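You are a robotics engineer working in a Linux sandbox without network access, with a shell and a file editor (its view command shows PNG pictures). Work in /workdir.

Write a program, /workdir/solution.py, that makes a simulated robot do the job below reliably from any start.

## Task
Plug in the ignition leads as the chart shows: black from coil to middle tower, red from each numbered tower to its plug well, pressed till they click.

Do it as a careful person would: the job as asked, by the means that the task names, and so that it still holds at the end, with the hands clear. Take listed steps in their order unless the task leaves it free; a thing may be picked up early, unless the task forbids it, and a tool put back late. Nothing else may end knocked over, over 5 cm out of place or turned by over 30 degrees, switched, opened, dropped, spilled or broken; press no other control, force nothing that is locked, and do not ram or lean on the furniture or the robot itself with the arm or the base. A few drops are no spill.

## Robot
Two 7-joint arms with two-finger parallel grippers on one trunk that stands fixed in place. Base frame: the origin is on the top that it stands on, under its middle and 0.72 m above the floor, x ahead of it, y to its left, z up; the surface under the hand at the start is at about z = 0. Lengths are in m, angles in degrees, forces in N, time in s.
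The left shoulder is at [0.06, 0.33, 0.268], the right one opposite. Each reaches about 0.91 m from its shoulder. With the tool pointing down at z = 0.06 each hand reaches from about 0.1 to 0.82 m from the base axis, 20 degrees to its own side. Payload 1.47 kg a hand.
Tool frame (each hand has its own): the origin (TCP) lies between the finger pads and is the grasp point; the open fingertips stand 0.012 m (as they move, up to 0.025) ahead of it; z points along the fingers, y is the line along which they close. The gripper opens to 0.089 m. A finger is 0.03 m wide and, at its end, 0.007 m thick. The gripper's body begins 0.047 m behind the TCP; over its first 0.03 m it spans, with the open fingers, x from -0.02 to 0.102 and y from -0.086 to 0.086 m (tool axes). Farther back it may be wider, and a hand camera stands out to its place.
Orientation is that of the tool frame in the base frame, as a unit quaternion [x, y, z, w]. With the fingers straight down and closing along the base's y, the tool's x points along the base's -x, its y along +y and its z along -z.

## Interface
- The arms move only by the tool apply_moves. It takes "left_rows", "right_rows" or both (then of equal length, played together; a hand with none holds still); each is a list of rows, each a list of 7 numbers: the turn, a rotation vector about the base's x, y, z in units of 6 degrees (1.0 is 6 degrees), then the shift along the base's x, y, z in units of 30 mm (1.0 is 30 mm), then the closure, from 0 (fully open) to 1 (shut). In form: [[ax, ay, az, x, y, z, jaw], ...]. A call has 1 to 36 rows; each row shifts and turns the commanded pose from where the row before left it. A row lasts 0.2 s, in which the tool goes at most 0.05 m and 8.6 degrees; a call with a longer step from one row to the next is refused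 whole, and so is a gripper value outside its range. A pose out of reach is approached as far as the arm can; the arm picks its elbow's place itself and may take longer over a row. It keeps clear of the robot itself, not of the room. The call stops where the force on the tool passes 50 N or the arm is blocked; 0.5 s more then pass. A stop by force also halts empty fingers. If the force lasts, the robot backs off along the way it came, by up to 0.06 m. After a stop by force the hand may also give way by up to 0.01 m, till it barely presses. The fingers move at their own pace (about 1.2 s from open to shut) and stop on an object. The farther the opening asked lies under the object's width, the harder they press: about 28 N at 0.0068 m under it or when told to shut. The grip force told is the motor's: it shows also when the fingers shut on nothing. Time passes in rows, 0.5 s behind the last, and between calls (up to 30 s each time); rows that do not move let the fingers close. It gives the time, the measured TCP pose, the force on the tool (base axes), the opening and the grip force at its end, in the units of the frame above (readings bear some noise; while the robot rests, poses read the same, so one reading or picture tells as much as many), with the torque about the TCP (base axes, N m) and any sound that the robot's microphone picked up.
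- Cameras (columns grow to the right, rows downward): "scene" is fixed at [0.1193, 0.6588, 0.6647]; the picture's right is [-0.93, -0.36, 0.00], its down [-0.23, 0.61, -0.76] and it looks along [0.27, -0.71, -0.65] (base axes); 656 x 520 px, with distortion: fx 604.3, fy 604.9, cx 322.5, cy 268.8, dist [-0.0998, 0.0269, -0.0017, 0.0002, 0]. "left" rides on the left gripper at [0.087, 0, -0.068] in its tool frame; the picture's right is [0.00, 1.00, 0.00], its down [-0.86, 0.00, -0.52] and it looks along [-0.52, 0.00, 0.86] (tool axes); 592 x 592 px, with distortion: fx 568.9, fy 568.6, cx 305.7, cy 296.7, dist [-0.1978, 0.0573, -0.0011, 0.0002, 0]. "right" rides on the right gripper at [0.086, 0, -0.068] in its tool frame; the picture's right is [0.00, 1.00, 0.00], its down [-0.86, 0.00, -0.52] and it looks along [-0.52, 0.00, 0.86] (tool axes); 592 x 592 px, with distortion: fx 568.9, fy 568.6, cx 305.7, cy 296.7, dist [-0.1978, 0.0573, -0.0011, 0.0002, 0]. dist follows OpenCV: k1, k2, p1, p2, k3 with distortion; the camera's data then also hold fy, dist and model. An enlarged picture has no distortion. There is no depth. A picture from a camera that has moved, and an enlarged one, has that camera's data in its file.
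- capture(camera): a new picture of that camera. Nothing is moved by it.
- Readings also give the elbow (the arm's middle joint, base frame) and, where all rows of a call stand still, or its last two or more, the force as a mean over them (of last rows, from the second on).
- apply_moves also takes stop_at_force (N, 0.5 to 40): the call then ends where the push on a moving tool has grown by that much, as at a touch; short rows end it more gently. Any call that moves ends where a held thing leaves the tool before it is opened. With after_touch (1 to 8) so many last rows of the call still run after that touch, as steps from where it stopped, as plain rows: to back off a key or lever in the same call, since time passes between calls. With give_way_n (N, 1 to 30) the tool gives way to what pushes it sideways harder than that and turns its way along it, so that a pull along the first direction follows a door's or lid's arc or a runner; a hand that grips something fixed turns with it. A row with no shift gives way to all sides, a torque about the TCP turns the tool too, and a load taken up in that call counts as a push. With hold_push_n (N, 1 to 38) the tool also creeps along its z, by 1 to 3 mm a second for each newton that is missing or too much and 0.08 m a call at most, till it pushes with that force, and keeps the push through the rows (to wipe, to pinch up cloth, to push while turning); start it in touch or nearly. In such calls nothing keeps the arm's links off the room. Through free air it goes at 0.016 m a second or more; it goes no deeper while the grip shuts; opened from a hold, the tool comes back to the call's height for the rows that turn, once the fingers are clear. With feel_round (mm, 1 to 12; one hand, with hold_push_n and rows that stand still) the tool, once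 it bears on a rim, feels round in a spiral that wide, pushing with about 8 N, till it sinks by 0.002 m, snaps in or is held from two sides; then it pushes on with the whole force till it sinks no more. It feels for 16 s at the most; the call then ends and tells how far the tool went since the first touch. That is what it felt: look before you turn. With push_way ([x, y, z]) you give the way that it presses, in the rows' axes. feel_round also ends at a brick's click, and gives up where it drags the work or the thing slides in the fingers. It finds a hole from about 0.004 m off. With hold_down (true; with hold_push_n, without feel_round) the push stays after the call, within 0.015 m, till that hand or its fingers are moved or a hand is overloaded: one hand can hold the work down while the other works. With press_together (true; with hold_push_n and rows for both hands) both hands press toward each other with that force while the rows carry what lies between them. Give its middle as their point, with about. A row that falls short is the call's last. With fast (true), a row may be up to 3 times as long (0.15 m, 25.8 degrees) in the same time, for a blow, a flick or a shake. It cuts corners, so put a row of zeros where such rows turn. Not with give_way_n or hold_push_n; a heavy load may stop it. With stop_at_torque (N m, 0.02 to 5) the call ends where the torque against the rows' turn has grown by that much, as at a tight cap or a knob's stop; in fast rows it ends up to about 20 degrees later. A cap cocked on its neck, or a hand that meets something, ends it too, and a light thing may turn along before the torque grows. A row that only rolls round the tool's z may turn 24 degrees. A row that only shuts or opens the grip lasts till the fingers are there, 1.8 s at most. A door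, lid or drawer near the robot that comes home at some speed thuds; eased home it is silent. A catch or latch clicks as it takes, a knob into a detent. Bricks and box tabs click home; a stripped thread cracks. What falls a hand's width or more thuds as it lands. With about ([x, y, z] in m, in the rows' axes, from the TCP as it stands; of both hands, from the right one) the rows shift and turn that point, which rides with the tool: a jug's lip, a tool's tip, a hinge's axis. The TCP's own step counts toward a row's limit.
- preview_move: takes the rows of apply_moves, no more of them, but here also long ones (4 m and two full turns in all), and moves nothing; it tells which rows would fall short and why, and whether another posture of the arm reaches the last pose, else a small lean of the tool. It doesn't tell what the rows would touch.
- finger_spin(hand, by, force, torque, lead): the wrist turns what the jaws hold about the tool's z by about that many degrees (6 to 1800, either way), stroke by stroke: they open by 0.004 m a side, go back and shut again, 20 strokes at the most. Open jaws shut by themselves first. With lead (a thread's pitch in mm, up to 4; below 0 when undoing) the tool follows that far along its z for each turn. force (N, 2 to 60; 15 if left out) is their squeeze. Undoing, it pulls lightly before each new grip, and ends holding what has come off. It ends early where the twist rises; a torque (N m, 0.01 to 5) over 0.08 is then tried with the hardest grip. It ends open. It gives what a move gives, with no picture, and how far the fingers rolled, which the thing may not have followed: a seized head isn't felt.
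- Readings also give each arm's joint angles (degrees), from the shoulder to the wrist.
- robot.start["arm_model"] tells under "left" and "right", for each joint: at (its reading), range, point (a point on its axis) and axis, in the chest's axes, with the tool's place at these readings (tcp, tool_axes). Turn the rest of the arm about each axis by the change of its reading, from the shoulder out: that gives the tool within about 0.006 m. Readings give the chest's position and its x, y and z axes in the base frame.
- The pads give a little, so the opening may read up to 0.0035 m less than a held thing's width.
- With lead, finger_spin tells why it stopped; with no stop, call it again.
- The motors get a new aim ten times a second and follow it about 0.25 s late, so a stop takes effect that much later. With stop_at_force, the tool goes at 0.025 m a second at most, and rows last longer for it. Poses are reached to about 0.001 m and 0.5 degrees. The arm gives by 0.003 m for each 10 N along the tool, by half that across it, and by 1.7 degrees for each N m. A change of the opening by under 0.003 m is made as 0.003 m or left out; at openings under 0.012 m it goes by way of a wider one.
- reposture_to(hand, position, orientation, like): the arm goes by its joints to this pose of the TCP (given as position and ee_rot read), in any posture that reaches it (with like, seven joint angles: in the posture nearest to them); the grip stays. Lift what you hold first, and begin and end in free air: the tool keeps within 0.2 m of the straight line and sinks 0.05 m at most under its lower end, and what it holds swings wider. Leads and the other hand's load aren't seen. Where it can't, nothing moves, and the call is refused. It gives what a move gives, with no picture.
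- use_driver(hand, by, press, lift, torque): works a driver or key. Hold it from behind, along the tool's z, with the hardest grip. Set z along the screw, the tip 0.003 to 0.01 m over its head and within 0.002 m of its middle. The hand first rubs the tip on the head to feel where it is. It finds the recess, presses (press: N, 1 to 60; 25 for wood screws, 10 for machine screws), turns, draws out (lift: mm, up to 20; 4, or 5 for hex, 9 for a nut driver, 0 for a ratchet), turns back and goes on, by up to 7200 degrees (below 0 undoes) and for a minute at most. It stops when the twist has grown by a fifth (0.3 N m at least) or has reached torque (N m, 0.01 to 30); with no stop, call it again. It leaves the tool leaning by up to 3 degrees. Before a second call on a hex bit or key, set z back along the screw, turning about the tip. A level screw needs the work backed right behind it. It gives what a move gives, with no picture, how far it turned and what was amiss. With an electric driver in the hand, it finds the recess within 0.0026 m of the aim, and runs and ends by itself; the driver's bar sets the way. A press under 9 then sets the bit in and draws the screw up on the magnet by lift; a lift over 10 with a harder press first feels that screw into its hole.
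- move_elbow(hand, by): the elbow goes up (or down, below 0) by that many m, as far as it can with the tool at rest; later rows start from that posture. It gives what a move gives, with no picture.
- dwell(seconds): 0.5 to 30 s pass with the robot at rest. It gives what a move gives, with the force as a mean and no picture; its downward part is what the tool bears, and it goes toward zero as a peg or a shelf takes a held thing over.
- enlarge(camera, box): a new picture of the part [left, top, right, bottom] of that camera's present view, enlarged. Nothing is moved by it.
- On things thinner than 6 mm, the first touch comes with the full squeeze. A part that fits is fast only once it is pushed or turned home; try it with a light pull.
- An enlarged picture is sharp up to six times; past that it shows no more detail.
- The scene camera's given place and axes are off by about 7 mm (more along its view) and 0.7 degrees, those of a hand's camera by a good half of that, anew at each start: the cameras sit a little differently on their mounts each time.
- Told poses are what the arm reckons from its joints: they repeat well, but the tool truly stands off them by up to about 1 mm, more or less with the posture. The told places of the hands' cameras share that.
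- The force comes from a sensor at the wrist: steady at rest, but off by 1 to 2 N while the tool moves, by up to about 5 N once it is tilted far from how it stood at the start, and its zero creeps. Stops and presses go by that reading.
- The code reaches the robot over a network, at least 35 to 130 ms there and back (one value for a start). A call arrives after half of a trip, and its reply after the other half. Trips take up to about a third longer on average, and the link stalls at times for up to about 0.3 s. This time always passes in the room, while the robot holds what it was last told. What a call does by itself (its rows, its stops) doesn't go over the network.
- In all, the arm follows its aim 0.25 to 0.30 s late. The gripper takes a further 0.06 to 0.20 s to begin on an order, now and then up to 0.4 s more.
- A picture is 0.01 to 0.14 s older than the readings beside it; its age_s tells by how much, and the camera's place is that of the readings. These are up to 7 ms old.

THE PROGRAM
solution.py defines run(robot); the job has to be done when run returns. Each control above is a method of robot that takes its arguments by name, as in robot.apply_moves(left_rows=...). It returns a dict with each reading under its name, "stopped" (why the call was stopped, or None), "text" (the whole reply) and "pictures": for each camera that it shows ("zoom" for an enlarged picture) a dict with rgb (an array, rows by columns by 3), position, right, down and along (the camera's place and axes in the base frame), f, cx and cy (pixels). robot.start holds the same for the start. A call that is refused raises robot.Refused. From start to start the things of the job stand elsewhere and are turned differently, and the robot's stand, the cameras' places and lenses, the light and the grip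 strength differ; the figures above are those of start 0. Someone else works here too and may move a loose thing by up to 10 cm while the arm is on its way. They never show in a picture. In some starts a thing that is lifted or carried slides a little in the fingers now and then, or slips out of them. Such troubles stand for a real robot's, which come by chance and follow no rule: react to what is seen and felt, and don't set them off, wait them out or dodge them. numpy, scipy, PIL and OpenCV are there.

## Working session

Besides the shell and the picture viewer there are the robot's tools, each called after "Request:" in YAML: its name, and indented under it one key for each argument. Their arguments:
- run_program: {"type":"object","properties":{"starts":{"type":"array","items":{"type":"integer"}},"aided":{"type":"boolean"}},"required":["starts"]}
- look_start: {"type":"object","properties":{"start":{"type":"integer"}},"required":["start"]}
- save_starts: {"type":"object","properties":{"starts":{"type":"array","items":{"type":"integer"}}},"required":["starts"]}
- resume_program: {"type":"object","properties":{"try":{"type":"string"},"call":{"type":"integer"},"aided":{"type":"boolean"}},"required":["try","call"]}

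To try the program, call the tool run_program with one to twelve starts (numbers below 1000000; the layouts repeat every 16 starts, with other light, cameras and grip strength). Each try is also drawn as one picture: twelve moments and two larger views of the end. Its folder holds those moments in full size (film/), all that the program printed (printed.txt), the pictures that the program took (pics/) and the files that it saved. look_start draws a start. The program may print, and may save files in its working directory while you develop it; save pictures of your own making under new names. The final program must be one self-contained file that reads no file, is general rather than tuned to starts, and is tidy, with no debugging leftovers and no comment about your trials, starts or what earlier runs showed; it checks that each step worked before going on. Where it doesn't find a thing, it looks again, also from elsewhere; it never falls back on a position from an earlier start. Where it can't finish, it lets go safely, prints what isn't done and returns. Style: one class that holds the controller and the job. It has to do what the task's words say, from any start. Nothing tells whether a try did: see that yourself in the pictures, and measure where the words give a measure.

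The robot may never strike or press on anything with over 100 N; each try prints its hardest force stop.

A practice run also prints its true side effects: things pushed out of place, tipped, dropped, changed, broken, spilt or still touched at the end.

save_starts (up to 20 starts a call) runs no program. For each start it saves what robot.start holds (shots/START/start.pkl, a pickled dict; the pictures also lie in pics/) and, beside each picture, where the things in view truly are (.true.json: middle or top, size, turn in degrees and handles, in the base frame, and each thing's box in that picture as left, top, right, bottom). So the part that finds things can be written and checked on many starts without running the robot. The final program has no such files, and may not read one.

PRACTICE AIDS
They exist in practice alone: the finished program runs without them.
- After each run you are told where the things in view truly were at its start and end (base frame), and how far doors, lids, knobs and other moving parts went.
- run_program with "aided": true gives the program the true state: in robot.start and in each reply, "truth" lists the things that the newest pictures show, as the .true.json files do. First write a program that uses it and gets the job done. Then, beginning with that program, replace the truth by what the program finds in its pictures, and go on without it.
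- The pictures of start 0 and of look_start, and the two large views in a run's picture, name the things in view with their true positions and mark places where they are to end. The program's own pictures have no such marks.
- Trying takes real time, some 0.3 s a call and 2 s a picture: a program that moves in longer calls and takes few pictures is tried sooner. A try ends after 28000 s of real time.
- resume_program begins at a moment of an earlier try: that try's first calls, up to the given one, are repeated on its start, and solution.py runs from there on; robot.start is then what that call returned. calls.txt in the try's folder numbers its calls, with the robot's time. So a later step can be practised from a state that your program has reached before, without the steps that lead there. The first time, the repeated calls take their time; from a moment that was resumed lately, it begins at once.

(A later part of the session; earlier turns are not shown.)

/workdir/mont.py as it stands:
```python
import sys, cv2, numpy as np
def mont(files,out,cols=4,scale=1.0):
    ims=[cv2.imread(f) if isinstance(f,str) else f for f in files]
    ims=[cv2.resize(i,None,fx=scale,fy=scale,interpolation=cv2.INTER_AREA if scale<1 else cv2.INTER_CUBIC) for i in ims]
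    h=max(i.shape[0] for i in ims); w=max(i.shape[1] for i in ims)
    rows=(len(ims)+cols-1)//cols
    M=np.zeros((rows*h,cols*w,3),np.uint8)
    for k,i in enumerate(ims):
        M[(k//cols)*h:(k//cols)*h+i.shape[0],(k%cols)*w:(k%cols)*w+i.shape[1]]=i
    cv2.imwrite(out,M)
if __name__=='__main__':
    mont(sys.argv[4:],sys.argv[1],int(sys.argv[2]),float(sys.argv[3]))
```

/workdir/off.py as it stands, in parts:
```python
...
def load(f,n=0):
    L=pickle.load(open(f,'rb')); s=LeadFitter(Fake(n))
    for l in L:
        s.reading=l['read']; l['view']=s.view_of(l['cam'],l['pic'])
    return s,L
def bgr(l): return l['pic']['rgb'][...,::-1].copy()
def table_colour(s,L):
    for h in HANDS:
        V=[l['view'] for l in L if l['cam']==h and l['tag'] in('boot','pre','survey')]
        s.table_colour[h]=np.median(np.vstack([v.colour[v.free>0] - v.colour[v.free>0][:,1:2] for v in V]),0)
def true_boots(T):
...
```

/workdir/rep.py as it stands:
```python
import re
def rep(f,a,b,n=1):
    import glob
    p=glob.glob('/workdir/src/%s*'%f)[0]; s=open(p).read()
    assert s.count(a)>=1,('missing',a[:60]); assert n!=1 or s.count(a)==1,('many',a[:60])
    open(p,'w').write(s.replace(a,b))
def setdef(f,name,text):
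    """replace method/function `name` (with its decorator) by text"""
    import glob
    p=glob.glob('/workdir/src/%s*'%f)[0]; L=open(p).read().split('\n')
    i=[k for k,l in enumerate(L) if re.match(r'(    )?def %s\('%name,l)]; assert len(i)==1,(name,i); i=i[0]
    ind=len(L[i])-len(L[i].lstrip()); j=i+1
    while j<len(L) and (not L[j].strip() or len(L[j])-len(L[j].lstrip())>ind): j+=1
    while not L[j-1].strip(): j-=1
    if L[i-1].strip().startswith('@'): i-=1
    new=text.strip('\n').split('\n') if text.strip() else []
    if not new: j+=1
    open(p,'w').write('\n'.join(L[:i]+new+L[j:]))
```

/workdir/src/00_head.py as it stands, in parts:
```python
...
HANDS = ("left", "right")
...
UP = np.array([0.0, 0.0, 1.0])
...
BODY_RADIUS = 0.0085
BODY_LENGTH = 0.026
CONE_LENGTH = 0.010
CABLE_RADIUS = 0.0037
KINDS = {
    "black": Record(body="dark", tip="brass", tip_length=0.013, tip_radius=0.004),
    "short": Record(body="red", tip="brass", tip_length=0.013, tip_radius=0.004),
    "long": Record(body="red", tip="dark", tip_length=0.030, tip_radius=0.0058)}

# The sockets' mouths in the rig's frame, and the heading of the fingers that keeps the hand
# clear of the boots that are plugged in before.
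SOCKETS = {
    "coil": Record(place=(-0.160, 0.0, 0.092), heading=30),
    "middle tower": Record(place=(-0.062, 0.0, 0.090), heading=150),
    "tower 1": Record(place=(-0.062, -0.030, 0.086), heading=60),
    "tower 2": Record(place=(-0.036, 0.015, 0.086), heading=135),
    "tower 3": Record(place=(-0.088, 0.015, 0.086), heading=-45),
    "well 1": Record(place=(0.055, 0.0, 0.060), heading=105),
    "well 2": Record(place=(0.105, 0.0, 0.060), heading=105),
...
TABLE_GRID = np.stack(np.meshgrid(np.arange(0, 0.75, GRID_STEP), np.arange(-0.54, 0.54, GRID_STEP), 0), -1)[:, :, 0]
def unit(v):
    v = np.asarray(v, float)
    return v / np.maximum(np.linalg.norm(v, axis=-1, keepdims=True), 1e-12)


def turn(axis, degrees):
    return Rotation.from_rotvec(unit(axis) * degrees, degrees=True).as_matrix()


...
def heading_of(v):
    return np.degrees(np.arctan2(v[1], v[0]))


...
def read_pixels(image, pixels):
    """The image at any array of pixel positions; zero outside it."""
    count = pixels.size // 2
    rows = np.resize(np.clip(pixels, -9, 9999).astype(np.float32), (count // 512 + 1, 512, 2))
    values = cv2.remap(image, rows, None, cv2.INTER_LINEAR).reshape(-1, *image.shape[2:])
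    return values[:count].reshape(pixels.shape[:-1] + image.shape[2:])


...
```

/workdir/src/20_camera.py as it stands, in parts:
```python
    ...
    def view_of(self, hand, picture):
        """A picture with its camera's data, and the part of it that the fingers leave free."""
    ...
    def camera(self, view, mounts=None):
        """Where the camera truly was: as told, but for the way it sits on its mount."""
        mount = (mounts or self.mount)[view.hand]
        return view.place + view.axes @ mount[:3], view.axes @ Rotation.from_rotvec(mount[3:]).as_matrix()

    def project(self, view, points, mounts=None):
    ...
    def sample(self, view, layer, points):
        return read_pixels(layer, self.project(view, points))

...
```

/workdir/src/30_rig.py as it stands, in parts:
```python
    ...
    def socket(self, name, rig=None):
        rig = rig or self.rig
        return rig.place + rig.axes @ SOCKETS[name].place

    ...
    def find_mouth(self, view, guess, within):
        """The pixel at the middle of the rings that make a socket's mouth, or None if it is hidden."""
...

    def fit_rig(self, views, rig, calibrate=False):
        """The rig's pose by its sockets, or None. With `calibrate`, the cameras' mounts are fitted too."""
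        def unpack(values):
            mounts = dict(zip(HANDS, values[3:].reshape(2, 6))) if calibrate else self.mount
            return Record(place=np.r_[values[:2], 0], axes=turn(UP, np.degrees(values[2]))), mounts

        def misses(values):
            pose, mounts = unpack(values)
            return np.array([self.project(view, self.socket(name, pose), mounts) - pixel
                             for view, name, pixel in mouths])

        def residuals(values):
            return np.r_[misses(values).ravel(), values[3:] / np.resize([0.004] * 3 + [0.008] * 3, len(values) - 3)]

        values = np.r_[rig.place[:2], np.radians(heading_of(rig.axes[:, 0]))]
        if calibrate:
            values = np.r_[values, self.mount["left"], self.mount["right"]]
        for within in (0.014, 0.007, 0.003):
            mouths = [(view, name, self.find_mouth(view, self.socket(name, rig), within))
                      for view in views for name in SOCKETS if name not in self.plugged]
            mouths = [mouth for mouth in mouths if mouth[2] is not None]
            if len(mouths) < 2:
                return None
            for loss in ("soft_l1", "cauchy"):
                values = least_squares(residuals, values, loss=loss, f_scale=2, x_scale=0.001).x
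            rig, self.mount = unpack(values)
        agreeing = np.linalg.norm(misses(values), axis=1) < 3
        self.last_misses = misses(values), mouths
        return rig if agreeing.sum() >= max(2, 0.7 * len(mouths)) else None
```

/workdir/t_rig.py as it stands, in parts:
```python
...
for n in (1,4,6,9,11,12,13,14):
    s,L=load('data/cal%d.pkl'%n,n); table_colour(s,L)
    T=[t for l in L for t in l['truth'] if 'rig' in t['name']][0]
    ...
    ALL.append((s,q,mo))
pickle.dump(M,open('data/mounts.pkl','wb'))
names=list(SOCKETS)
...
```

View /workdir/v/a.jpg

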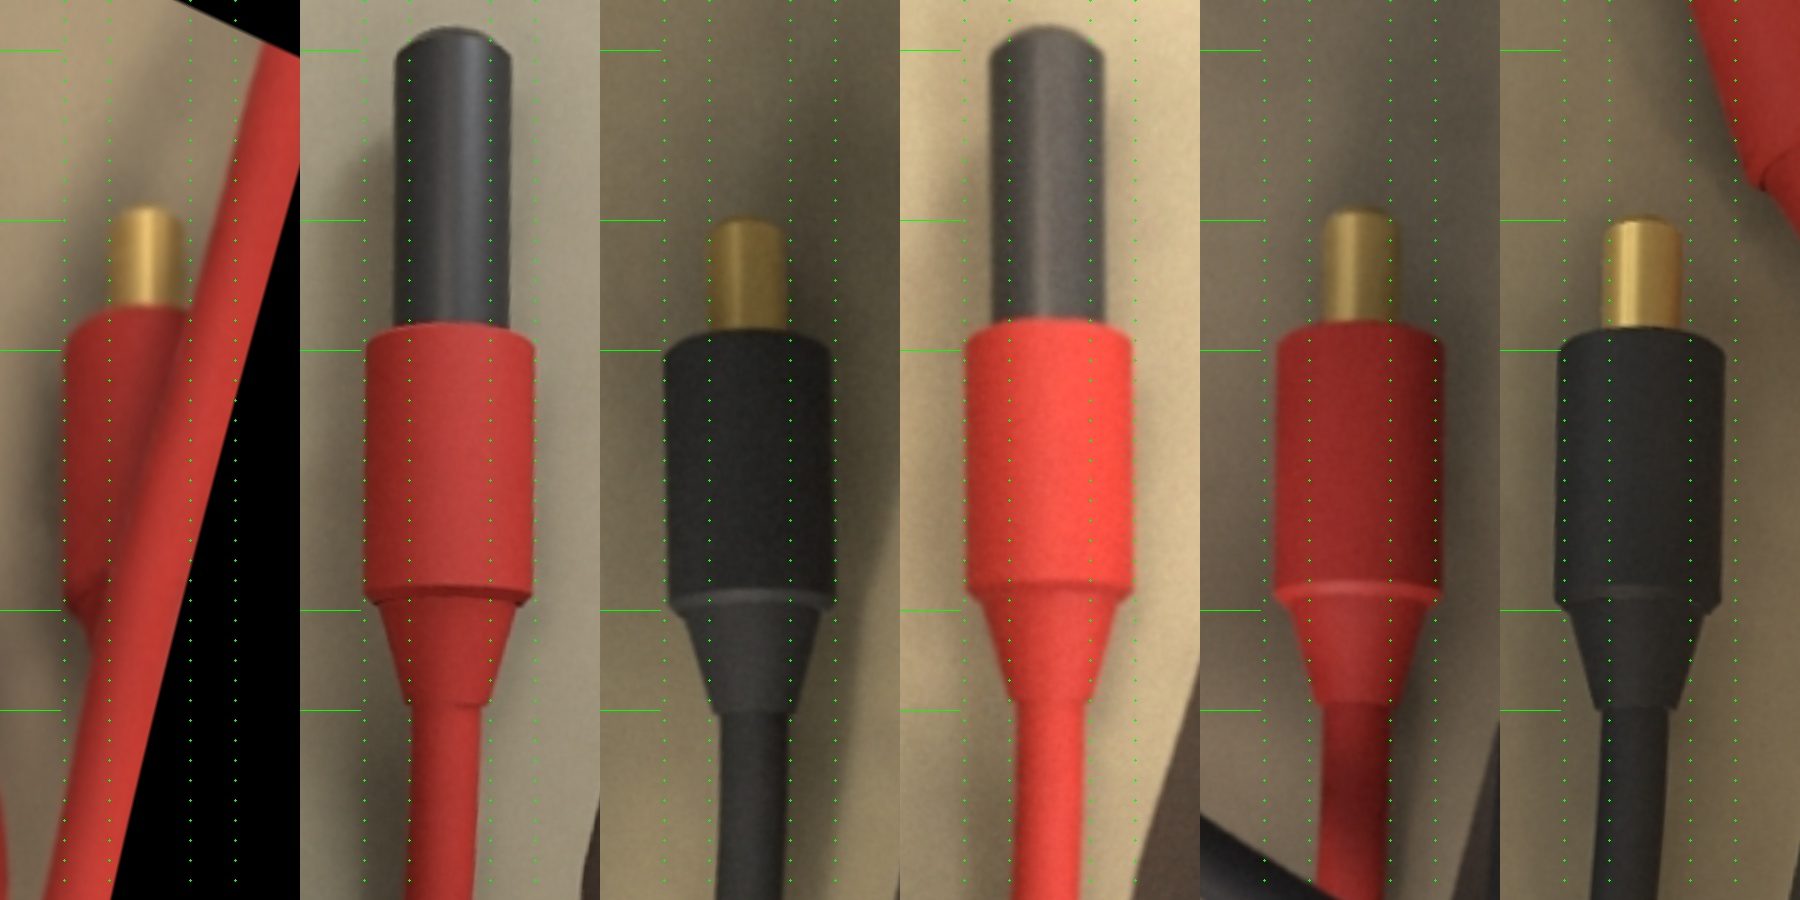

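```bash
cd /workdir && cat > src/40_boots.py <<'E'
    # ------------------------------------------------------------------ seeing boots

    @staticmethod
    def outline(kind):
        """Points on a boot's outline: along and across its axis; how far they bulge toward a camera
        behind and ahead of them; their outward normal; and whether they belong to the tip."""
        length, radius = KINDS[kind].tip_length, KINDS[kind].tip_radius
        half = [(along, BODY_RADIUS, 0, 0, 0, 1, 0) for along in (-0.003, -0.009, -0.015, -0.021)]
        half += [(along, across, 0, 0, -0.2, 1, 0) for along, across in CONE_PROFILE]
        half += [(0.007, 0.0048)[::-1] and (0, 0.007, 0.0048, -0.0048, 1, 0, 0),
                 (0, 0.002, 0.0083, 0.9 * radius, 1, 0, 0)]
        half += [(share * length, radius, (1 - share) * 0.007, 0, 0, 1, 1) for share in (0.25, 0.5, 0.75)]
        half += [(length, 0.001, radius - 0.001, 0.001 - radius, 1, 0, 1)]
        return np.vstack([half, np.multiply(half, [1, -1, 1, 1, 1, -1, 1])]).T

    def on_boots(self, view, places, axes, along, across, behind=0, ahead=0):
        """The pixels of points on boots, each boot taken as a flat cut-out that faces the camera."""
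        sight = self.camera(view)[0] - places
        level = (sight * axes).sum(-1, keepdims=True)
        sideways = np.cross(axes, sight)
        bulge = np.where(along > level, behind, ahead)
        along = along + bulge * (along - level) / (np.linalg.norm(sideways, axis=-1, keepdims=True) + 1e-9 - bulge)
        return self.project(view, places[:, None] + along[..., None] * axes[:, None]
                            + across[:, None] * unit(sideways)[:, None])

    def colour_match(self, view, kind, places, axes):
        """How well boots at these poses have the right colours at their body and their tip."""
        shape, layers = KINDS[kind], self.layers(view)
        along = np.r_[-0.006, -0.006, -0.012, -0.018, -0.018, 0.6 * shape.tip_length]
        across = np.array([0.0045, -0.0045, 0, 0.0045, -0.0045, 0])
        pixels = self.on_boots(view, places, axes, along, across, behind=0.004)
        body = read_pixels(layers[shape.body], pixels[:, :-1]).mean(1)
        return body ** 2 * read_pixels(layers[shape.tip] * view.free, pixels[:, -1])

    def edge_match(self, view, kind, places, axes, margin):
        """How well the outlines of boots at these poses lie within `margin` of fitting edges (0 to 1)."""
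        shape, layers = KINDS[kind], self.layers(view)
        along, across, behind, ahead, out_along, out_across, on_tip = self.outline(kind)
        margin = max(margin, 1.2 * np.linalg.norm(places[0] - view.place) / view.focal[0])
        deep, inside, outside = [
            self.on_boots(view, places, axes, along + step * out_along, across + step * out_across, behind, ahead)
            for step in (-max(margin, 0.002), -margin, margin)]
        step = read_pixels(view.colour, inside) - read_pixels(view.colour, outside)
        contrast = np.linalg.norm(step @ CONTRAST, axis=-1)
        colour = np.where(on_tip, read_pixels(layers[shape.tip], deep), read_pixels(layers[shape.body], deep))
        free = read_pixels(view.free, outside)
        score = free * colour * contrast / (contrast + 0.25) + (1 - free) * 0.3
        return score[:, on_tip == 0].mean(1) ** 0.65 * score[:, on_tip == 1].mean(1) ** 0.35

    def fit_boot(self, views, boot, deep, shifts, swings):
        """The pose near `boot` that suits the views best. It may be off by about `shifts` (along its
        axis, across, and toward `deep`) and `swings` (degrees; across, and toward `deep`)."""
        across = unit(np.cross(deep, boot.axis))
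        frame = np.array([boot.axis, across, np.cross(boot.axis, across)])

        def poses(trials):
            return (boot.place + trials[:, :3] * shifts @ np.array([boot.axis, across, unit(deep)]),
                    unit(boot.axis + trials[:, 3:] * np.radians(swings) @ frame[1:]))

        mean, spread = np.zeros(5), np.eye(5)
        for margin in np.geomspace(0.0025, 0.0002, 16):
            trials = self.random.multivariate_normal(mean, spread, 200)
            score = np.mean([self.edge_match(view, boot.kind, *poses(trials), margin) for view in views], 0)
            best = trials[np.argsort(0.002 * (trials ** 2).sum(1) - score)[:25]]
            spread = 0.25 * spread + 0.75 * (best - mean).T @ (best - mean) / len(best)
            mean = best.mean(0)
        places, axes = poses(mean[None])
        score = min(self.edge_match(view, boot.kind, places, axes, 0.0015)[0] for view in views)
        return Record(kind=boot.kind, place=places[0], axis=axes[0], score=score)

    def spot_boots(self, view, kind, places, axes):
        """Rough poses of the boots that a view shows, out of all these places and directions."""
        tips = cv2.dilate(self.layers(view)[KINDS[kind].tip], np.ones((25, 25)))
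        bodies = cv2.dilate(self.layers(view)[KINDS[kind].body], np.ones((15, 15)))
        places = places[self.sample(view, tips * bodies * view.free, places) > 0.4]
        trials = []
        for axis in axes if len(places) else ():
            likely = places[self.colour_match(view, kind, places, axis[None]) > 0.4]
            if len(likely):
                scores = self.edge_match(view, kind, likely, axis[None], 0.0025)
                trials += [Record(kind=kind, place=place, axis=axis, score=score)
                           for place, score in zip(likely, scores) if score > 0.4]
        return self.distinct(trials)[:8]

    @staticmethod
    def distinct(boots):
        kept = []
        for boot in sorted(boots, key=lambda boot: -boot.score):
            if all(np.linalg.norm(boot.place - other.place) > 0.013 for other in kept):
                kept.append(boot)
        return kept

    def lying_boots(self, view, kinds):
        """The boots of these kinds that a view shows on the table."""
        places = TABLE_GRID.reshape(-1, 3) + BODY_RADIUS * UP
        axes = [turn(UP, heading)[:, 0] for heading in range(0, 360, 10)]
        boots = [self.fit_boot([view], boot, view.place - boot.place, (0.002, 0.002, 0.0005), (6, 2))
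                 for kind in kinds for boot in self.spot_boots(view, kind, places, axes)]
        return self.distinct([boot for boot in boots if boot.score > LEAST_SCORE])

E
python3 - <<'E'
import sys; sys.path.insert(0,'/workdir')
from rep import *
rep('40','(0.007, 0.0048)[::-1] and ','')
rep('00','''BODY_LENGTH = 0.026
CONE_LENGTH = 0.010
CABLE_RADIUS = 0.0037
''','''CONE_PROFILE = ((-0.0285, 0.0063), (-0.033, 0.005), (-0.039, 0.0035))
''')
rep('00','tip_length=0.013','tip_length=0.0125',2)
rep('00','''tip_radius=0.0058)}
''','''tip_radius=0.0058)}
CONTRAST = np.array([[0.25, 0.25, 0.25], [1, -1, 0], [0, 1.5, -1.5]], np.float32).T
LEAST_SCORE = 0.35
''')
for a,b in(('0.092), h','0.093), h'),('0.090), h','0.091), h'),('0.086), h','0.087), h'),('0.060), h','0.0605), h')): rep('00',a,b,0)
setdef('30','fit_rig','''
    def fit_rig(self, views, rig, calibrate=False):
        """The rig's pose by its sockets, or None. With `calibrate`, the cameras' mounts are fitted too."""
        def unpack(values):
            mounts = dict(zip(HANDS, values[3:].reshape(2, 6))) if calibrate else self.mount
            return Record(place=np.r_[values[:2], 0], axes=turn(UP, np.degrees(values[2]))), mounts

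        def misses(values):
            pose, mounts = unpack(values)
            return np.array([(self.project(view, self.socket(name, pose), mounts) - pixel)
                             * np.linalg.norm(self.socket(name, rig) - view.place) / view.focal
                             for view, name, pixel in mouths])

        def residuals(values):
            return np.r_[misses(values).ravel(), values[3:] * np.resize([0.15] * 3 + [0.1] * 3, len(values) - 3)]

        values = np.r_[rig.place[:2], np.radians(heading_of(rig.axes[:, 0]))]
        if calibrate:
            values = np.r_[values, self.mount["left"], self.mount["right"]]
        for within in (0.014, 0.007, 0.004):
            mouths = [(view, name, self.find_mouth(view, self.socket(name, rig), within))
                      for view in views for name in SOCKETS if name not in self.plugged]
            mouths = [mouth for mouth in mouths if mouth[2] is not None]
            if len(mouths) < 2:
                return None
            for loss in ("soft_l1", "cauchy"):
                values = least_squares(lambda trial: 1000 * residuals(trial), values, loss=loss, x_scale=0.001).x
            rig, self.mount = unpack(values)
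        agreeing = np.linalg.norm(misses(values), axis=1) < 0.002
        self.last_misses = misses(values) * 1000, mouths
        return rig if agreeing.sum() >= max(2, 0.7 * len(mouths)) else None
''')
E
sed -i '/^names=/,$d' t_rig.py; python3 t_rig.py
cat > t_boot.py <<'E'
from off import *
M=pickle.load(open('data/mounts.pkl','rb')); E={}; FP=[]; MISS=[]; T=[]
def crop(s,l,b,txt):
    u=s.project(l['view'],b.place); d=np.linalg.norm(b.place-l['view'].place); k=int(25/d)
    im=cv2.resize(cv2.getRectSubPix(bgr(l),(2*k,2*k),tuple(np.clip(u,0,591).astype(float))),(160,160)); cv2.putText(im,txt,(2,12),0,.4,(0,255,255)); return im
for n in (1,4,6,9,11,12,13,14):
    s,L=load('data/cal%d.pkl'%n,n); s.mount=M[n][0]; table_colour(s,L)
    B=s.distinct([Record(score=0,**vars(b)) for l in L for b in true_boots(l['truth'])])
    for k,l in enumerate(L):
        if l['pic']['along'][2]>-.9: continue
        v=l['view']; t=time.time(); F=s.lying_boots(v,KINDS); T.append(time.time()-t); used=[]
        for f in F:
            b=min(B,key=lambda b:np.linalg.norm(b.place-f.place))
            if np.linalg.norm(b.place-f.place)<.012 and b.kind==f.kind and b.axis@f.axis>.9:
                d=f.place-b.place; used.append(id(b)); E.setdefault(l['tag'],[]).append([d@b.axis*1000,d@np.cross(UP,b.axis)*1000,d[2]*1000,np.degrees(np.cross(b.axis,f.axis)[2]),f.score])
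                if f.score<.5: MISS.append(crop(s,l,f,'ok %s %.2f'%(f.kind,f.score)))
            else: FP.append(crop(s,l,f,'FP %d %s %.2f'%(n,f.kind,f.score)))
        for b in B:
            if id(b) not in used and s.sample(v,v.free,b.place+np.outer([-.025,0,KINDS[b.kind].tip_length],b.axis)).min()>.5: MISS.append(crop(s,l,b,'miss %d %d'%(n,k)))
for k,e in E.items(): e=np.array(e); print(k,len(e),'mean',e.mean(0),'std',e.std(0),'max',np.abs(e).max(0),'minscore',e[:,4].min())
print(len(FP),len(MISS),np.mean(T)); mont((MISS+FP)[:66],'v/a.jpg',11,1)
E
python3 t_boot.py
```

```text
1 (array([-2.,  1.]), -2.0) (array([-0.2, -0.4]), -0.61) 53 [0.31 0.74 1.8 ] [-1.56  3.19  3.69  8.42 -3.96  1.17] [-1.8   2.76  0.47 -6.85 -2.32 12.35] 1.5 3.9
4 (array([0., 0.]), 1.0) (array([-0.5 , -0.21]), 0.13) 39 [0.16 0.37 0.44] [-3.97  0.69 -2.44  1.67  1.22 -2.56] [-0.44  0.9  -1.39  4.02  0.29 -0.31] 1.5 2.7
6 (array([ 0., -2.]), 1.0) (array([0.28, 0.15]), -0.17) 54 [0.23 0.46 0.65] [ 5.93 -0.58  3.97  8.65  2.41  8.54] [ 1.35  2.09 -8.57  0.7   6.52  0.72] 1.5 3.8
9 (array([-3.,  1.]), 1.0) (array([ 0.71, -0.77]), -0.45) 44 [0.37 0.82 1.34] [  2.04  -3.61   3.37 -10.3    5.33  -4.09] [ 0.07 -1.92  0.43 -0.88 -7.1   0.26] 1.4 3.1
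11 (array([-3., -3.]), -0.0) (array([0.12, 0.25]), 0.01) 52 [0.2  0.34 0.68] [ 1.86 -3.7   2.79 -0.45  6.81  5.95] [-4.1  -0.06  2.83 -8.14  8.   -4.56] 1.4 3.4
12 (array([2., 2.]), -0.0) (array([0.18, 0.41]), 0.27) 47 [0.13 0.21 0.3 ] [-1.23  3.27 -1.   -0.99 -3.84  4.18] [ 0.56 -0.44  3.01 -4.18  5.32  1.86] 1.4 3.3
13 (array([ 1., -2.]), -2.0) (array([ 0.59, -0.32]), -0.49) 49 [0.27 0.54 0.91] [ 0.51  0.01  3.17  9.26 -2.36 -5.59] [-1.36  2.58 -2.78 -2.9  -0.1   1.61] 1.5 3.6
14 (array([ 0., -1.]), 0.0) (array([ 0.56, -0.66]), 0.62) 53 [0.36 0.62 0.91] [-0.57  0.48  0.39 -1.11  3.04 -4.56] [-0.67 -1.07  2.59 -4.79  7.36 -9.7 ] 1.5 3.8
survey 26 mean [-0.14 -0.07 -0.23 -0.12  0.67] std [0.38 0.71 0.56 1.29 0.07] max [1.13 1.64 1.27 3.3  0.74] minscore 0.43515655398368835
rig 56 mean [-0.24 -0.34 -0.25 -0.39  0.7 ] std [0.66 0.87 0.54 1.25 0.06] max [2.07 2.82 1.31 5.11 0.76] minscore 0.45705512166023254
boot 43 mean [ 0.14  0.16 -0.53  0.21  0.7 ] std [0.63 0.67 0.41 1.1  0.07] max [1.74 1.55 1.54 3.63 0.78] minscore 0.46524909138679504
88 14 0.18807897994767375
```

View /workdir/v/a.jpg

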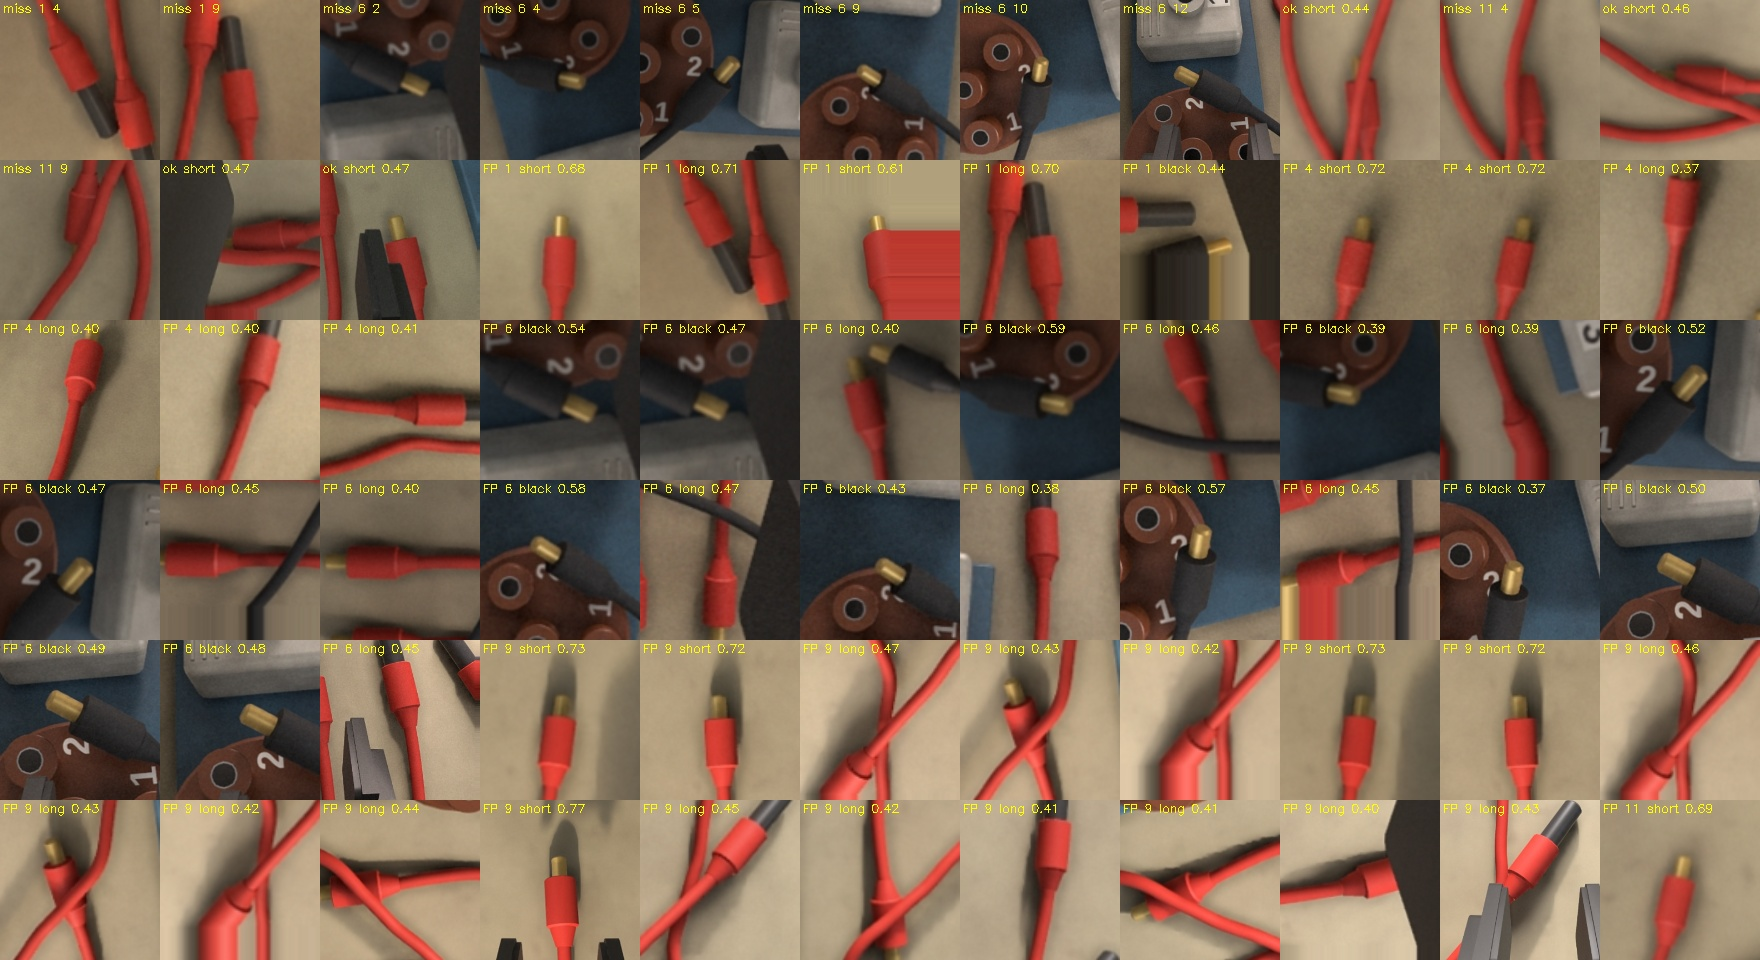

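```bash
cd /workdir && python3 - <<'E'
import sys; sys.path.insert(0,'/workdir')
from rep import *
rep('00','LEAST_SCORE = 0.35','LEAST_SCORE = 0.52')
open('/workdir/src/40_boots.py','a').write('''    def boots_around(self, view, kind, place):
        """The boots that a view shows about as far away as `place`, each at the range that its size tells."""
        sight = unit(view.place - place)
        across = unit(np.cross(sight, view.axes[:, 1]))
        along = np.cross(sight, across)
        reach = np.arange(-0.16, 0.16, 0.003)
        places = (place + reach[:, None, None] * across + reach[:, None] * along).reshape(-1, 3)
        axes = [turn(sight, angle) @ along for angle in range(0, 360, 10)]
        boots = self.spot_boots(view, kind, places, axes)
        for _ in range(2):
            boots = [self.fit_boot([view], boot, view.place - boot.place, (0.003, 0.002, 0.04), (6, 25))
                     for boot in boots]
        return self.distinct([boot for boot in boots if boot.score > LEAST_SCORE])

''')
E
cat > t_air.py <<'E'
from off import *
ims=[]
def draw(s,im,v,b,c):
    o=s.outline(b.kind); px=s.on_boots(v,b.place[None],b.axis[None],*o[:4])[0]
    for p in px: cv2.circle(im,tuple((p*16).astype(int)),16,c,-1,cv2.LINE_AA,4)
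MM={}
for f,n in (('air0.pkl',0),('air16.pkl',16)):
    s,L=load(f,n); table_colour(s,L)
    V=[l['view'] for l in L if l['tag']=='air' and l['cam']!='scene' and l['pic']['along'][2]<-.6]
    if n==0: V=[l['view'] for l in load('survey0.pkl',0)[1] if l['tag']=='rig']
    q=s.fit_rig(V,Record(place=np.array([.42,.06,0]),axes=turn(UP,-99.7)),True); print(q.place*1000,s.mount); MM[n]=s.mount
    holder=None
    for k,l in enumerate(L):
        if l['tag']=='pre': holder=l['cam']
        if l['tag']!='air' or l['cam'] in (holder,'scene'): continue
        B=[b for b in true_boots(l['truth']) if b.place[2]>.025 and np.linalg.norm(b.place-l['read'][holder+'_position'])>.06]
        if not B: continue
        b=B[0]; v=l['view']; t=time.time(); sight=unit(v.place-b.place); F=s.boots_around(v,b.kind,b.place+[.02,-.02,.02]); im=bgr(l)
        for g in F: draw(s,im,v,g,(0,255,0))
        ims.append(im); g=min(F,key=lambda g:np.linalg.norm(g.place-b.place)) if F else None
        print(k,b.kind,'dist %.2f'%np.linalg.norm(b.place-v.place),'obl %.0f'%np.degrees(np.arcsin(b.axis@sight)),'z %.3f'%b.place[2],g and ('depth err %.1f'%((g.place-b.place)@sight*1000),'side %.1f'%(np.linalg.norm(np.cross(g.place-b.place,sight))*1000),'ang %.1f'%np.degrees(np.arccos(g.axis@b.axis)),'%.2f'%g.score),[('%.3f %.2f'%(o.place[2],o.score)) for o in F if o is not g],'%.1fs'%(time.time()-t))
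pickle.dump(MM,open('data/mounts_air.pkl','wb'))
mont(ims,'v/a.jpg',7,.45)
E
sed -i "s/s.reading=l\['read'\]; l\['view'\]=s.view_of(l\['cam'\],l\['pic'\])/s.reading=l['read']; l['view']=s.view_of(l['cam'],l['pic']) if l['cam']!='scene' else None/" off.py; python3 t_air.py
```

```text
[420.32  59.94   0.  ] {'left': array([-0., -0., -0.,  0.,  0., -0.]), 'right': array([ 0.01, -0.  , -0.01,  0.  ,  0.  , -0.  ])}
2 long dist 0.35 obl -37 z 0.058 ('depth err -5.1', 'side 0.9', 'ang 0.8', '0.76') ['-0.004 0.73'] 0.1s
5 long dist 0.37 obl -43 z 0.030 ('depth err -0.5', 'side 0.9', 'ang 1.0', '0.72') ['-0.004 0.73'] 0.1s
6 long dist 0.37 obl -43 z 0.030 ('depth err -1.1', 'side 0.9', 'ang 0.6', '0.72') ['-0.004 0.73'] 0.1s
7 long dist 0.35 obl -31 z 0.078 ('depth err -4.5', 'side 8.3', 'ang 2.2', '0.74') ['-0.005 0.73'] 0.1s
8 long dist 0.36 obl -37 z 0.058 ('depth err -7.8', 'side 11.3', 'ang 2.9', '0.73') ['-0.004 0.73'] 0.3s
11 long dist 0.28 obl -41 z 0.056 ('depth err 0.8', 'side 1.0', 'ang 0.8', '0.77') ['0.005 0.74'] 0.3s
15 short dist 0.31 obl -29 z 0.092 ('depth err -13.9', 'side 0.6', 'ang 7.8', '0.79') ['0.009 0.75', '0.007 0.74'] 0.2s
18 short dist 0.33 obl -36 z 0.056 ('depth err -14.3', 'side 0.3', 'ang 4.1', '0.79') ['0.009 0.76', '0.004 0.75'] 0.2s
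19 short dist 0.33 obl -37 z 0.052 ('depth err -16.5', 'side 0.5', 'ang 3.8', '0.79') ['0.008 0.76', '0.006 0.75'] 0.2s
20 short dist 0.31 obl -22 z 0.109 ('depth err -16.5', 'side 1.4', 'ang 5.4', '0.79') ['0.009 0.76', '0.006 0.74'] 0.2s
21 short dist 0.31 obl -27 z 0.091 ('depth err -14.0', 'side 1.0', 'ang 7.4', '0.80') ['0.007 0.75', '0.007 0.74'] 0.2s
24 short dist 0.23 obl -37 z 0.090 ('depth err -3.6', 'side 0.7', 'ang 7.7', '0.77') ['0.005 0.77', '0.011 0.76'] 0.2s
28 black dist 0.20 obl 52 z 0.278 None [] 0.1s
31 black dist 0.18 obl 41 z 0.247 ('depth err -3.2', 'side 5.2', 'ang 8.3', '0.71') [] 0.1s
32 black dist 0.21 obl 20 z 0.213 ('depth err -5.4', 'side 1.8', 'ang 0.6', '0.78') [] 0.1s
33 black dist 0.27 obl 54 z 0.407 None [] 0.0s
34 black dist 0.56 obl -51 z 0.304 None [] 0.0s
37 black dist 0.41 obl -34 z 0.294 None [] 0.0s
[420.03  60.     0.  ] {'left': array([ 0.  , -0.  ,  0.01,  0.  ,  0.  ,  0.  ]), 'right': array([-0.  ,  0.  , -0.01, -0.  , -0.01, -0.  ])}
3 long dist 0.29 obl -22 z 0.138 ('depth err -1.4', 'side 2.3', 'ang 2.8', '0.75') [] 0.1s
4 long dist 0.28 obl -28 z 0.092 ('depth err -0.2', 'side 0.9', 'ang 2.6', '0.73') ['-0.000 0.73'] 0.2s
5 long dist 0.25 obl -30 z 0.092 ('depth err 1.2', 'side 0.8', 'ang 1.6', '0.77') ['0.004 0.75', '0.112 0.55'] 0.4s
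6 long dist 0.20 obl -18 z 0.092 ('depth err -2.4', 'side 1.3', 'ang 1.2', '0.75') ['0.083 0.59'] 0.1s
12 short dist 0.26 obl -15 z 0.159 ('depth err 1.5', 'side 0.4', 'ang 8.3', '0.78') ['0.013 0.76'] 0.1s
13 short dist 0.28 obl -23 z 0.112 ('depth err -5.1', 'side 0.4', 'ang 5.3', '0.81') ['0.009 0.78', '0.005 0.77'] 0.2s
14 short dist 0.26 obl -26 z 0.111 ('depth err -2.0', 'side 0.8', 'ang 4.8', '0.79') ['0.006 0.77', '0.007 0.77'] 0.2s
15 short dist 0.20 obl -15 z 0.111 ('depth err -0.0', 'side 0.6', 'ang 4.0', '0.81') ['0.007 0.74'] 0.1s
21 black dist 0.30 obl -6 z 0.144 ('depth err 13.6', 'side 4.6', 'ang 4.8', '0.73') [] 0.1s
22 black dist 0.28 obl -1 z 0.152 ('depth err 1.2', 'side 0.5', 'ang 1.6', '0.76') ['0.250 0.54'] 0.2s
23 black dist 0.25 obl -6 z 0.152 ('depth err 0.6', 'side 0.4', 'ang 4.5', '0.77') [] 0.2s
24 black dist 0.20 obl 9 z 0.152 ('depth err 0.5', 'side 0.9', 'ang 0.3', '0.81') [] 0.1s
```

```bash
cd /workdir && cat > t_hand.py <<'E'
from off import *
ims=[]; MM=pickle.load(open('data/mounts_air.pkl','rb'))
def draw(s,im,v,b,c):
    o=s.outline(b.kind); px=s.on_boots(v,b.place[None],b.axis[None],*o[:4])[0]
    for p in px: cv2.circle(im,tuple((p*16).astype(int)),40,c,-1,cv2.LINE_AA,4)
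ax=unit([1,0,1]); up=unit([1,0,-1]); sh=ax*(np.array([.015,0,.024])@ax+.0015)+up*(np.array([-.015,0,.024])@up+.0075); print(sh*1000)
for f,n in (('air0.pkl',0),('air16.pkl',16)):
    s,L=load(f,n); table_colour(s,L); s.mount=MM[n]
    for k,l in enumerate(L):
        if l['tag']!='hand': continue
        h=l['cam']; s.reading=l['read']; v=s.view_of(h,l['pic']); p,R=s.pose(h)
        B=true_boots(l['truth']); b=min(B,key=lambda b:np.linalg.norm(b.place-p))
        g=s.fit_boot([v],Record(kind=b.kind,place=p+R@sh,axis=R@ax),R@up,(.004,.001,.003),(1,6))
        im=(bgr(l)*(.6+.4*v.free[...,None])).astype(np.uint8); draw(s,im,v,g,(0,255,0)); ims.append(im)
        F=R@np.array([ax,[0,1,0],up]).T; rel=lambda b:np.r_[(b.place-p-R@sh)@F*1000,np.degrees(b.axis@F)[1:]]
        print(k,b.kind,'true',rel(b),'fit',rel(g),'%.2f'%g.score)
mont(ims,'v/a.jpg',5,.55)
E
python3 t_hand.py
```

```text
[ 6.36  0.   34.76]
1 short true [-1.18  0.29  0.34  0.02 -0.08] fit [-0.57  0.1  -3.45 -0.72  5.16] 0.49
4 short true [-0.5  -0.26 -0.34 -0.05 -2.52] fit [-1.18  0.2   0.85 -2.17  3.67] 0.51
10 short true [-0.62 -0.07  0.03 -0.08 -2.59] fit [-1.11  0.46  1.89 -2.35  2.66] 0.51
14 long true [-0.03  0.02  0.43 -0.12  0.11] fit [-0.43  0.72 -2.42 -0.79  0.21] 0.58
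17 long true [-0.32  0.1  -0.24 -0.19 -1.64] fit [-0.57  0.06 -1.6  -0.5  -0.02] 0.61
23 long true [-0.09  0.16  0.76  0.04 -0.03] fit [-0.47  0.14 -2.02 -0.59  0.61] 0.59
27 black true [ 0.01  0.04  0.47 -0.32  0.18] fit [-0.05  0.85 -1.18  0.58  3.39] 0.56
30 black true [ 0.4   0.46 -0.71  0.2  -2.41] fit [ 0.1   0.71 -0.76  0.51  3.76] 0.59
36 black true [-102.25  171.75  115.38   46.3    31.51] fit [ 0.25  0.67 -1.22  0.41  4.63] 0.58
1 short true [-0.96  0.25  0.2  -0.05  0.25] fit [-1.09 -1.31 -1.2   0.83  4.92] 0.53
8 short true [-0.99  0.1   0.61  0.23  0.92] fit [-1.55 -1.05  0.9   0.82  5.06] 0.52
10 long true [-0.19  0.05  0.44 -0.04 -0.07] fit [ 0.07  0.31 -1.12 -0.65  0.43] 0.60
17 long true [-0.52 -0.95 -0.53 -1.83 -1.95] fit [-0.06  0.24 -1.31 -0.65  1.52] 0.58
19 black true [-0.34  0.96  0.29  2.46  0.03] fit [ 0.47  0.97 -1.27  0.29  5.03] 0.60
26 black true [-0.81  0.83 -0.52  2.46 -1.65] fit [ 0.26  0.96 -0.75  0.41  2.86] 0.57
```

View /workdir/v/a.jpg

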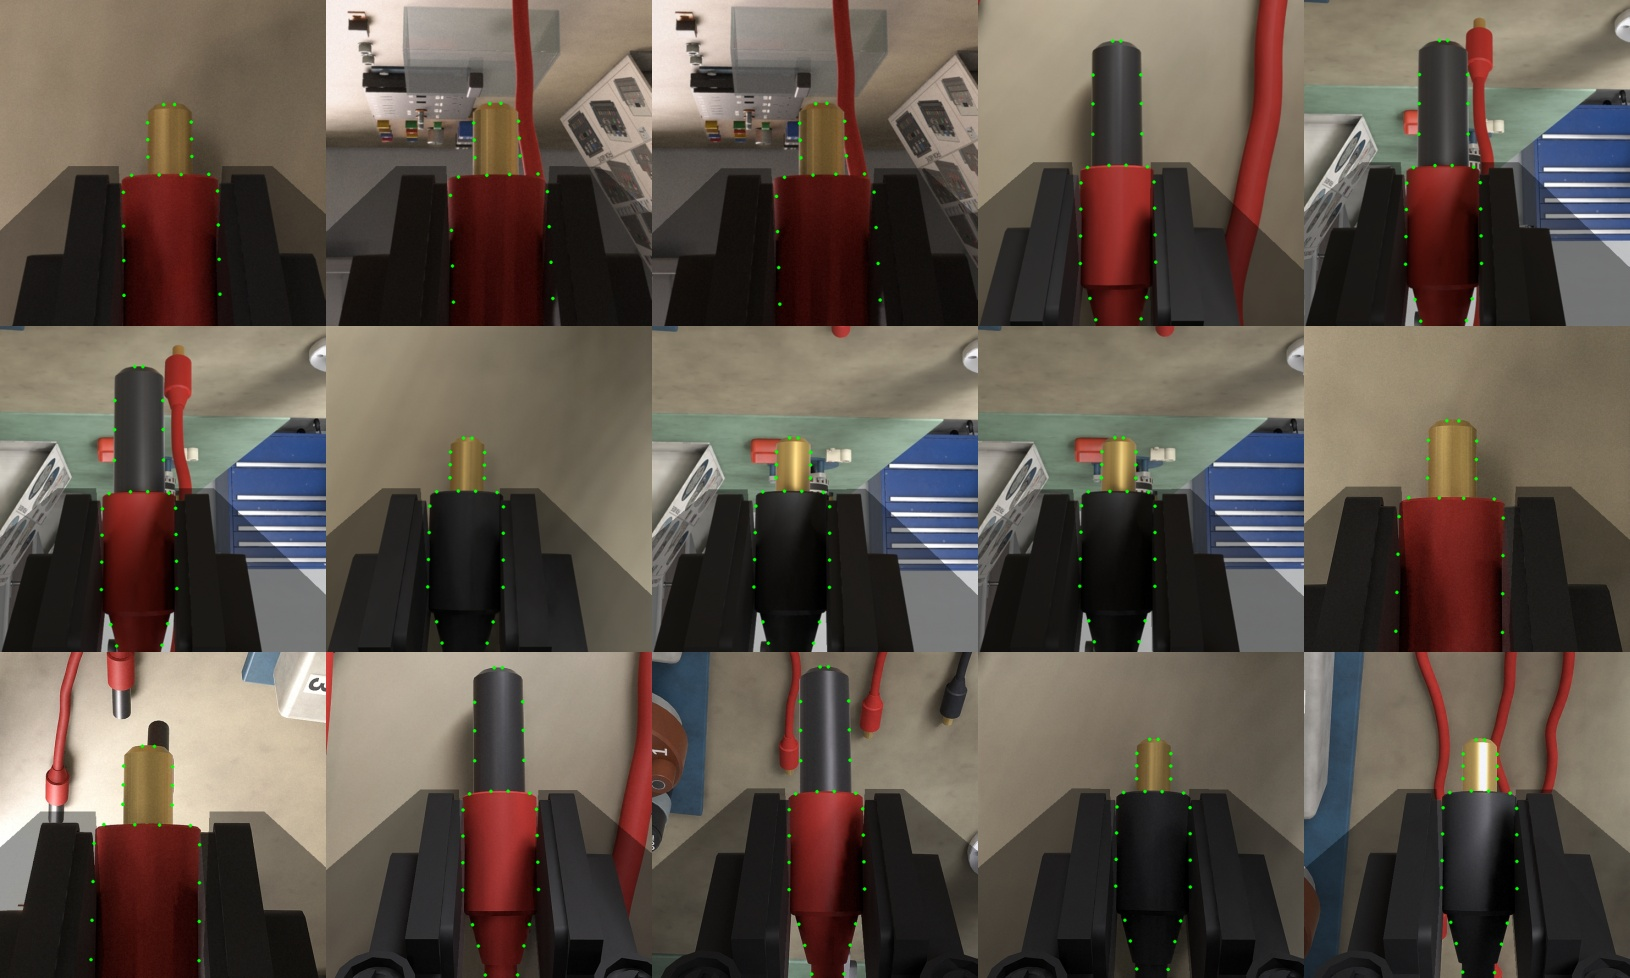

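```bash
cd /workdir && python3 - <<'E'
import sys; sys.path.insert(0,'/workdir')
from rep import *
rep('00','tip_length=0.0125','tip_length=0.013',2)
rep('40','radius - 0.001, 0.001 - radius','radius - 0.0017, 0.0017 - radius')
E
sed -i 's/p,R=s.pose(h)$/p,R=s.pose(h); v.free[:]=1/' t_hand.py; python3 t_hand.py; python3 t_air.py | cut -c1-100 | awk 'NR%2==0'
```

```text
[ 6.36  0.   34.76]
1 short true [-1.18  0.29  0.34  0.02 -0.08] fit [-0.53  0.06 -4.94 -0.06  5.03] 0.65
4 short true [-0.5  -0.26 -0.34 -0.05 -2.52] fit [-0.81 -0.12 -3.9  -0.12  3.23] 0.68
10 short true [-0.62 -0.07  0.03 -0.08 -2.59] fit [-0.91  0.12 -1.19 -0.36  3.24] 0.68
14 long true [-0.03  0.02  0.43 -0.12  0.11] fit [-0.35  0.71 -2.14 -0.72  0.76] 0.74
17 long true [-0.32  0.1  -0.24 -0.19 -1.64] fit [-0.25 -0.06 -2.46 -0.78  1.79] 0.76
23 long true [-0.09  0.16  0.76  0.04 -0.03] fit [-0.12  0.06 -2.96 -0.6   2.44] 0.76
27 black true [ 0.01  0.04  0.47 -0.32  0.18] fit [-0.14  0.77 -2.71  0.39  1.05] 0.69
30 black true [ 0.4   0.46 -0.71  0.2  -2.41] fit [ 0.28  0.38 -4.07  0.45  2.07] 0.73
36 black true [-102.25  171.75  115.38   46.3    31.51] fit [ 0.2   0.63 -3.23  0.53  2.45] 0.73
1 short true [-0.96  0.25  0.2  -0.05  0.25] fit [-0.95 -1.33 -3.66  0.28  4.01] 0.65
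8 short true [-0.99  0.1   0.61  0.23  0.92] fit [-1.35 -0.94 -2.36  0.44  3.91] 0.69
10 long true [-0.19  0.05  0.44 -0.04 -0.07] fit [ 0.37  0.33 -2.16 -0.84  3.19] 0.77
17 long true [-0.52 -0.95 -0.53 -1.83 -1.95] fit [-0.04  0.28 -1.01 -0.73  2.07] 0.75
19 black true [-0.34  0.96  0.29  2.46  0.03] fit [ 0.23  0.91 -1.62  0.29  3.01] 0.74
26 black true [-0.81  0.83 -0.52  2.46 -1.65] fit [ 0.06  0.96 -0.68  0.64  1.53] 0.70
2 long dist 0.35 obl -37 z 0.058 ('depth err -6.3', 'side 0.8', 'ang 0.5', '0.76') ['-0.003 0.73'] 0
6 long dist 0.37 obl -43 z 0.030 ('depth err -2.1', 'side 0.7', 'ang 0.5', '0.73') ['-0.003 0.73'] 0
8 long dist 0.36 obl -37 z 0.058 ('depth err -8.3', 'side 11.2', 'ang 2.2', '0.73') ['-0.003 0.73'] 
15 short dist 0.31 obl -29 z 0.092 ('depth err -14.0', 'side 0.6', 'ang 6.8', '0.79') ['0.006 0.75',
19 short dist 0.33 obl -37 z 0.052 ('depth err -16.4', 'side 0.5', 'ang 3.2', '0.79') ['0.007 0.76',
21 short dist 0.31 obl -27 z 0.091 ('depth err -14.3', 'side 1.2', 'ang 5.8', '0.80') ['0.005 0.75',
28 black dist 0.20 obl 52 z 0.278 None [] 0.1s
32 black dist 0.21 obl 20 z 0.213 ('depth err -4.4', 'side 2.1', 'ang 0.7', '0.78') [] 0.1s
34 black dist 0.56 obl -51 z 0.304 None [] 0.0s
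[420.03  60.     0.  ] {'left': array([ 0.  , -0.  ,  0.01,  0.  ,  0.  ,  0.  ]), 'right': array([-
4 long dist 0.28 obl -28 z 0.092 ('depth err -0.6', 'side 1.0', 'ang 1.4', '0.74') ['0.000 0.73'] 0.
6 long dist 0.20 obl -18 z 0.092 ('depth err -2.1', 'side 1.3', 'ang 1.9', '0.75') ['0.083 0.59'] 0.
13 short dist 0.28 obl -23 z 0.112 ('depth err -5.1', 'side 0.5', 'ang 4.3', '0.81') ['0.009 0.78', 
15 short dist 0.20 obl -15 z 0.111 ('depth err -0.5', 'side 0.9', 'ang 1.8', '0.81') ['0.007 0.74'] 
22 black dist 0.28 obl -1 z 0.152 ('depth err -0.9', 'side 0.6', 'ang 1.9', '0.76') ['0.249 0.54'] 0
24 black dist 0.20 obl 9 z 0.152 ('depth err -0.6', 'side 1.0', 'ang 1.0', '0.81') [] 0.1s
```

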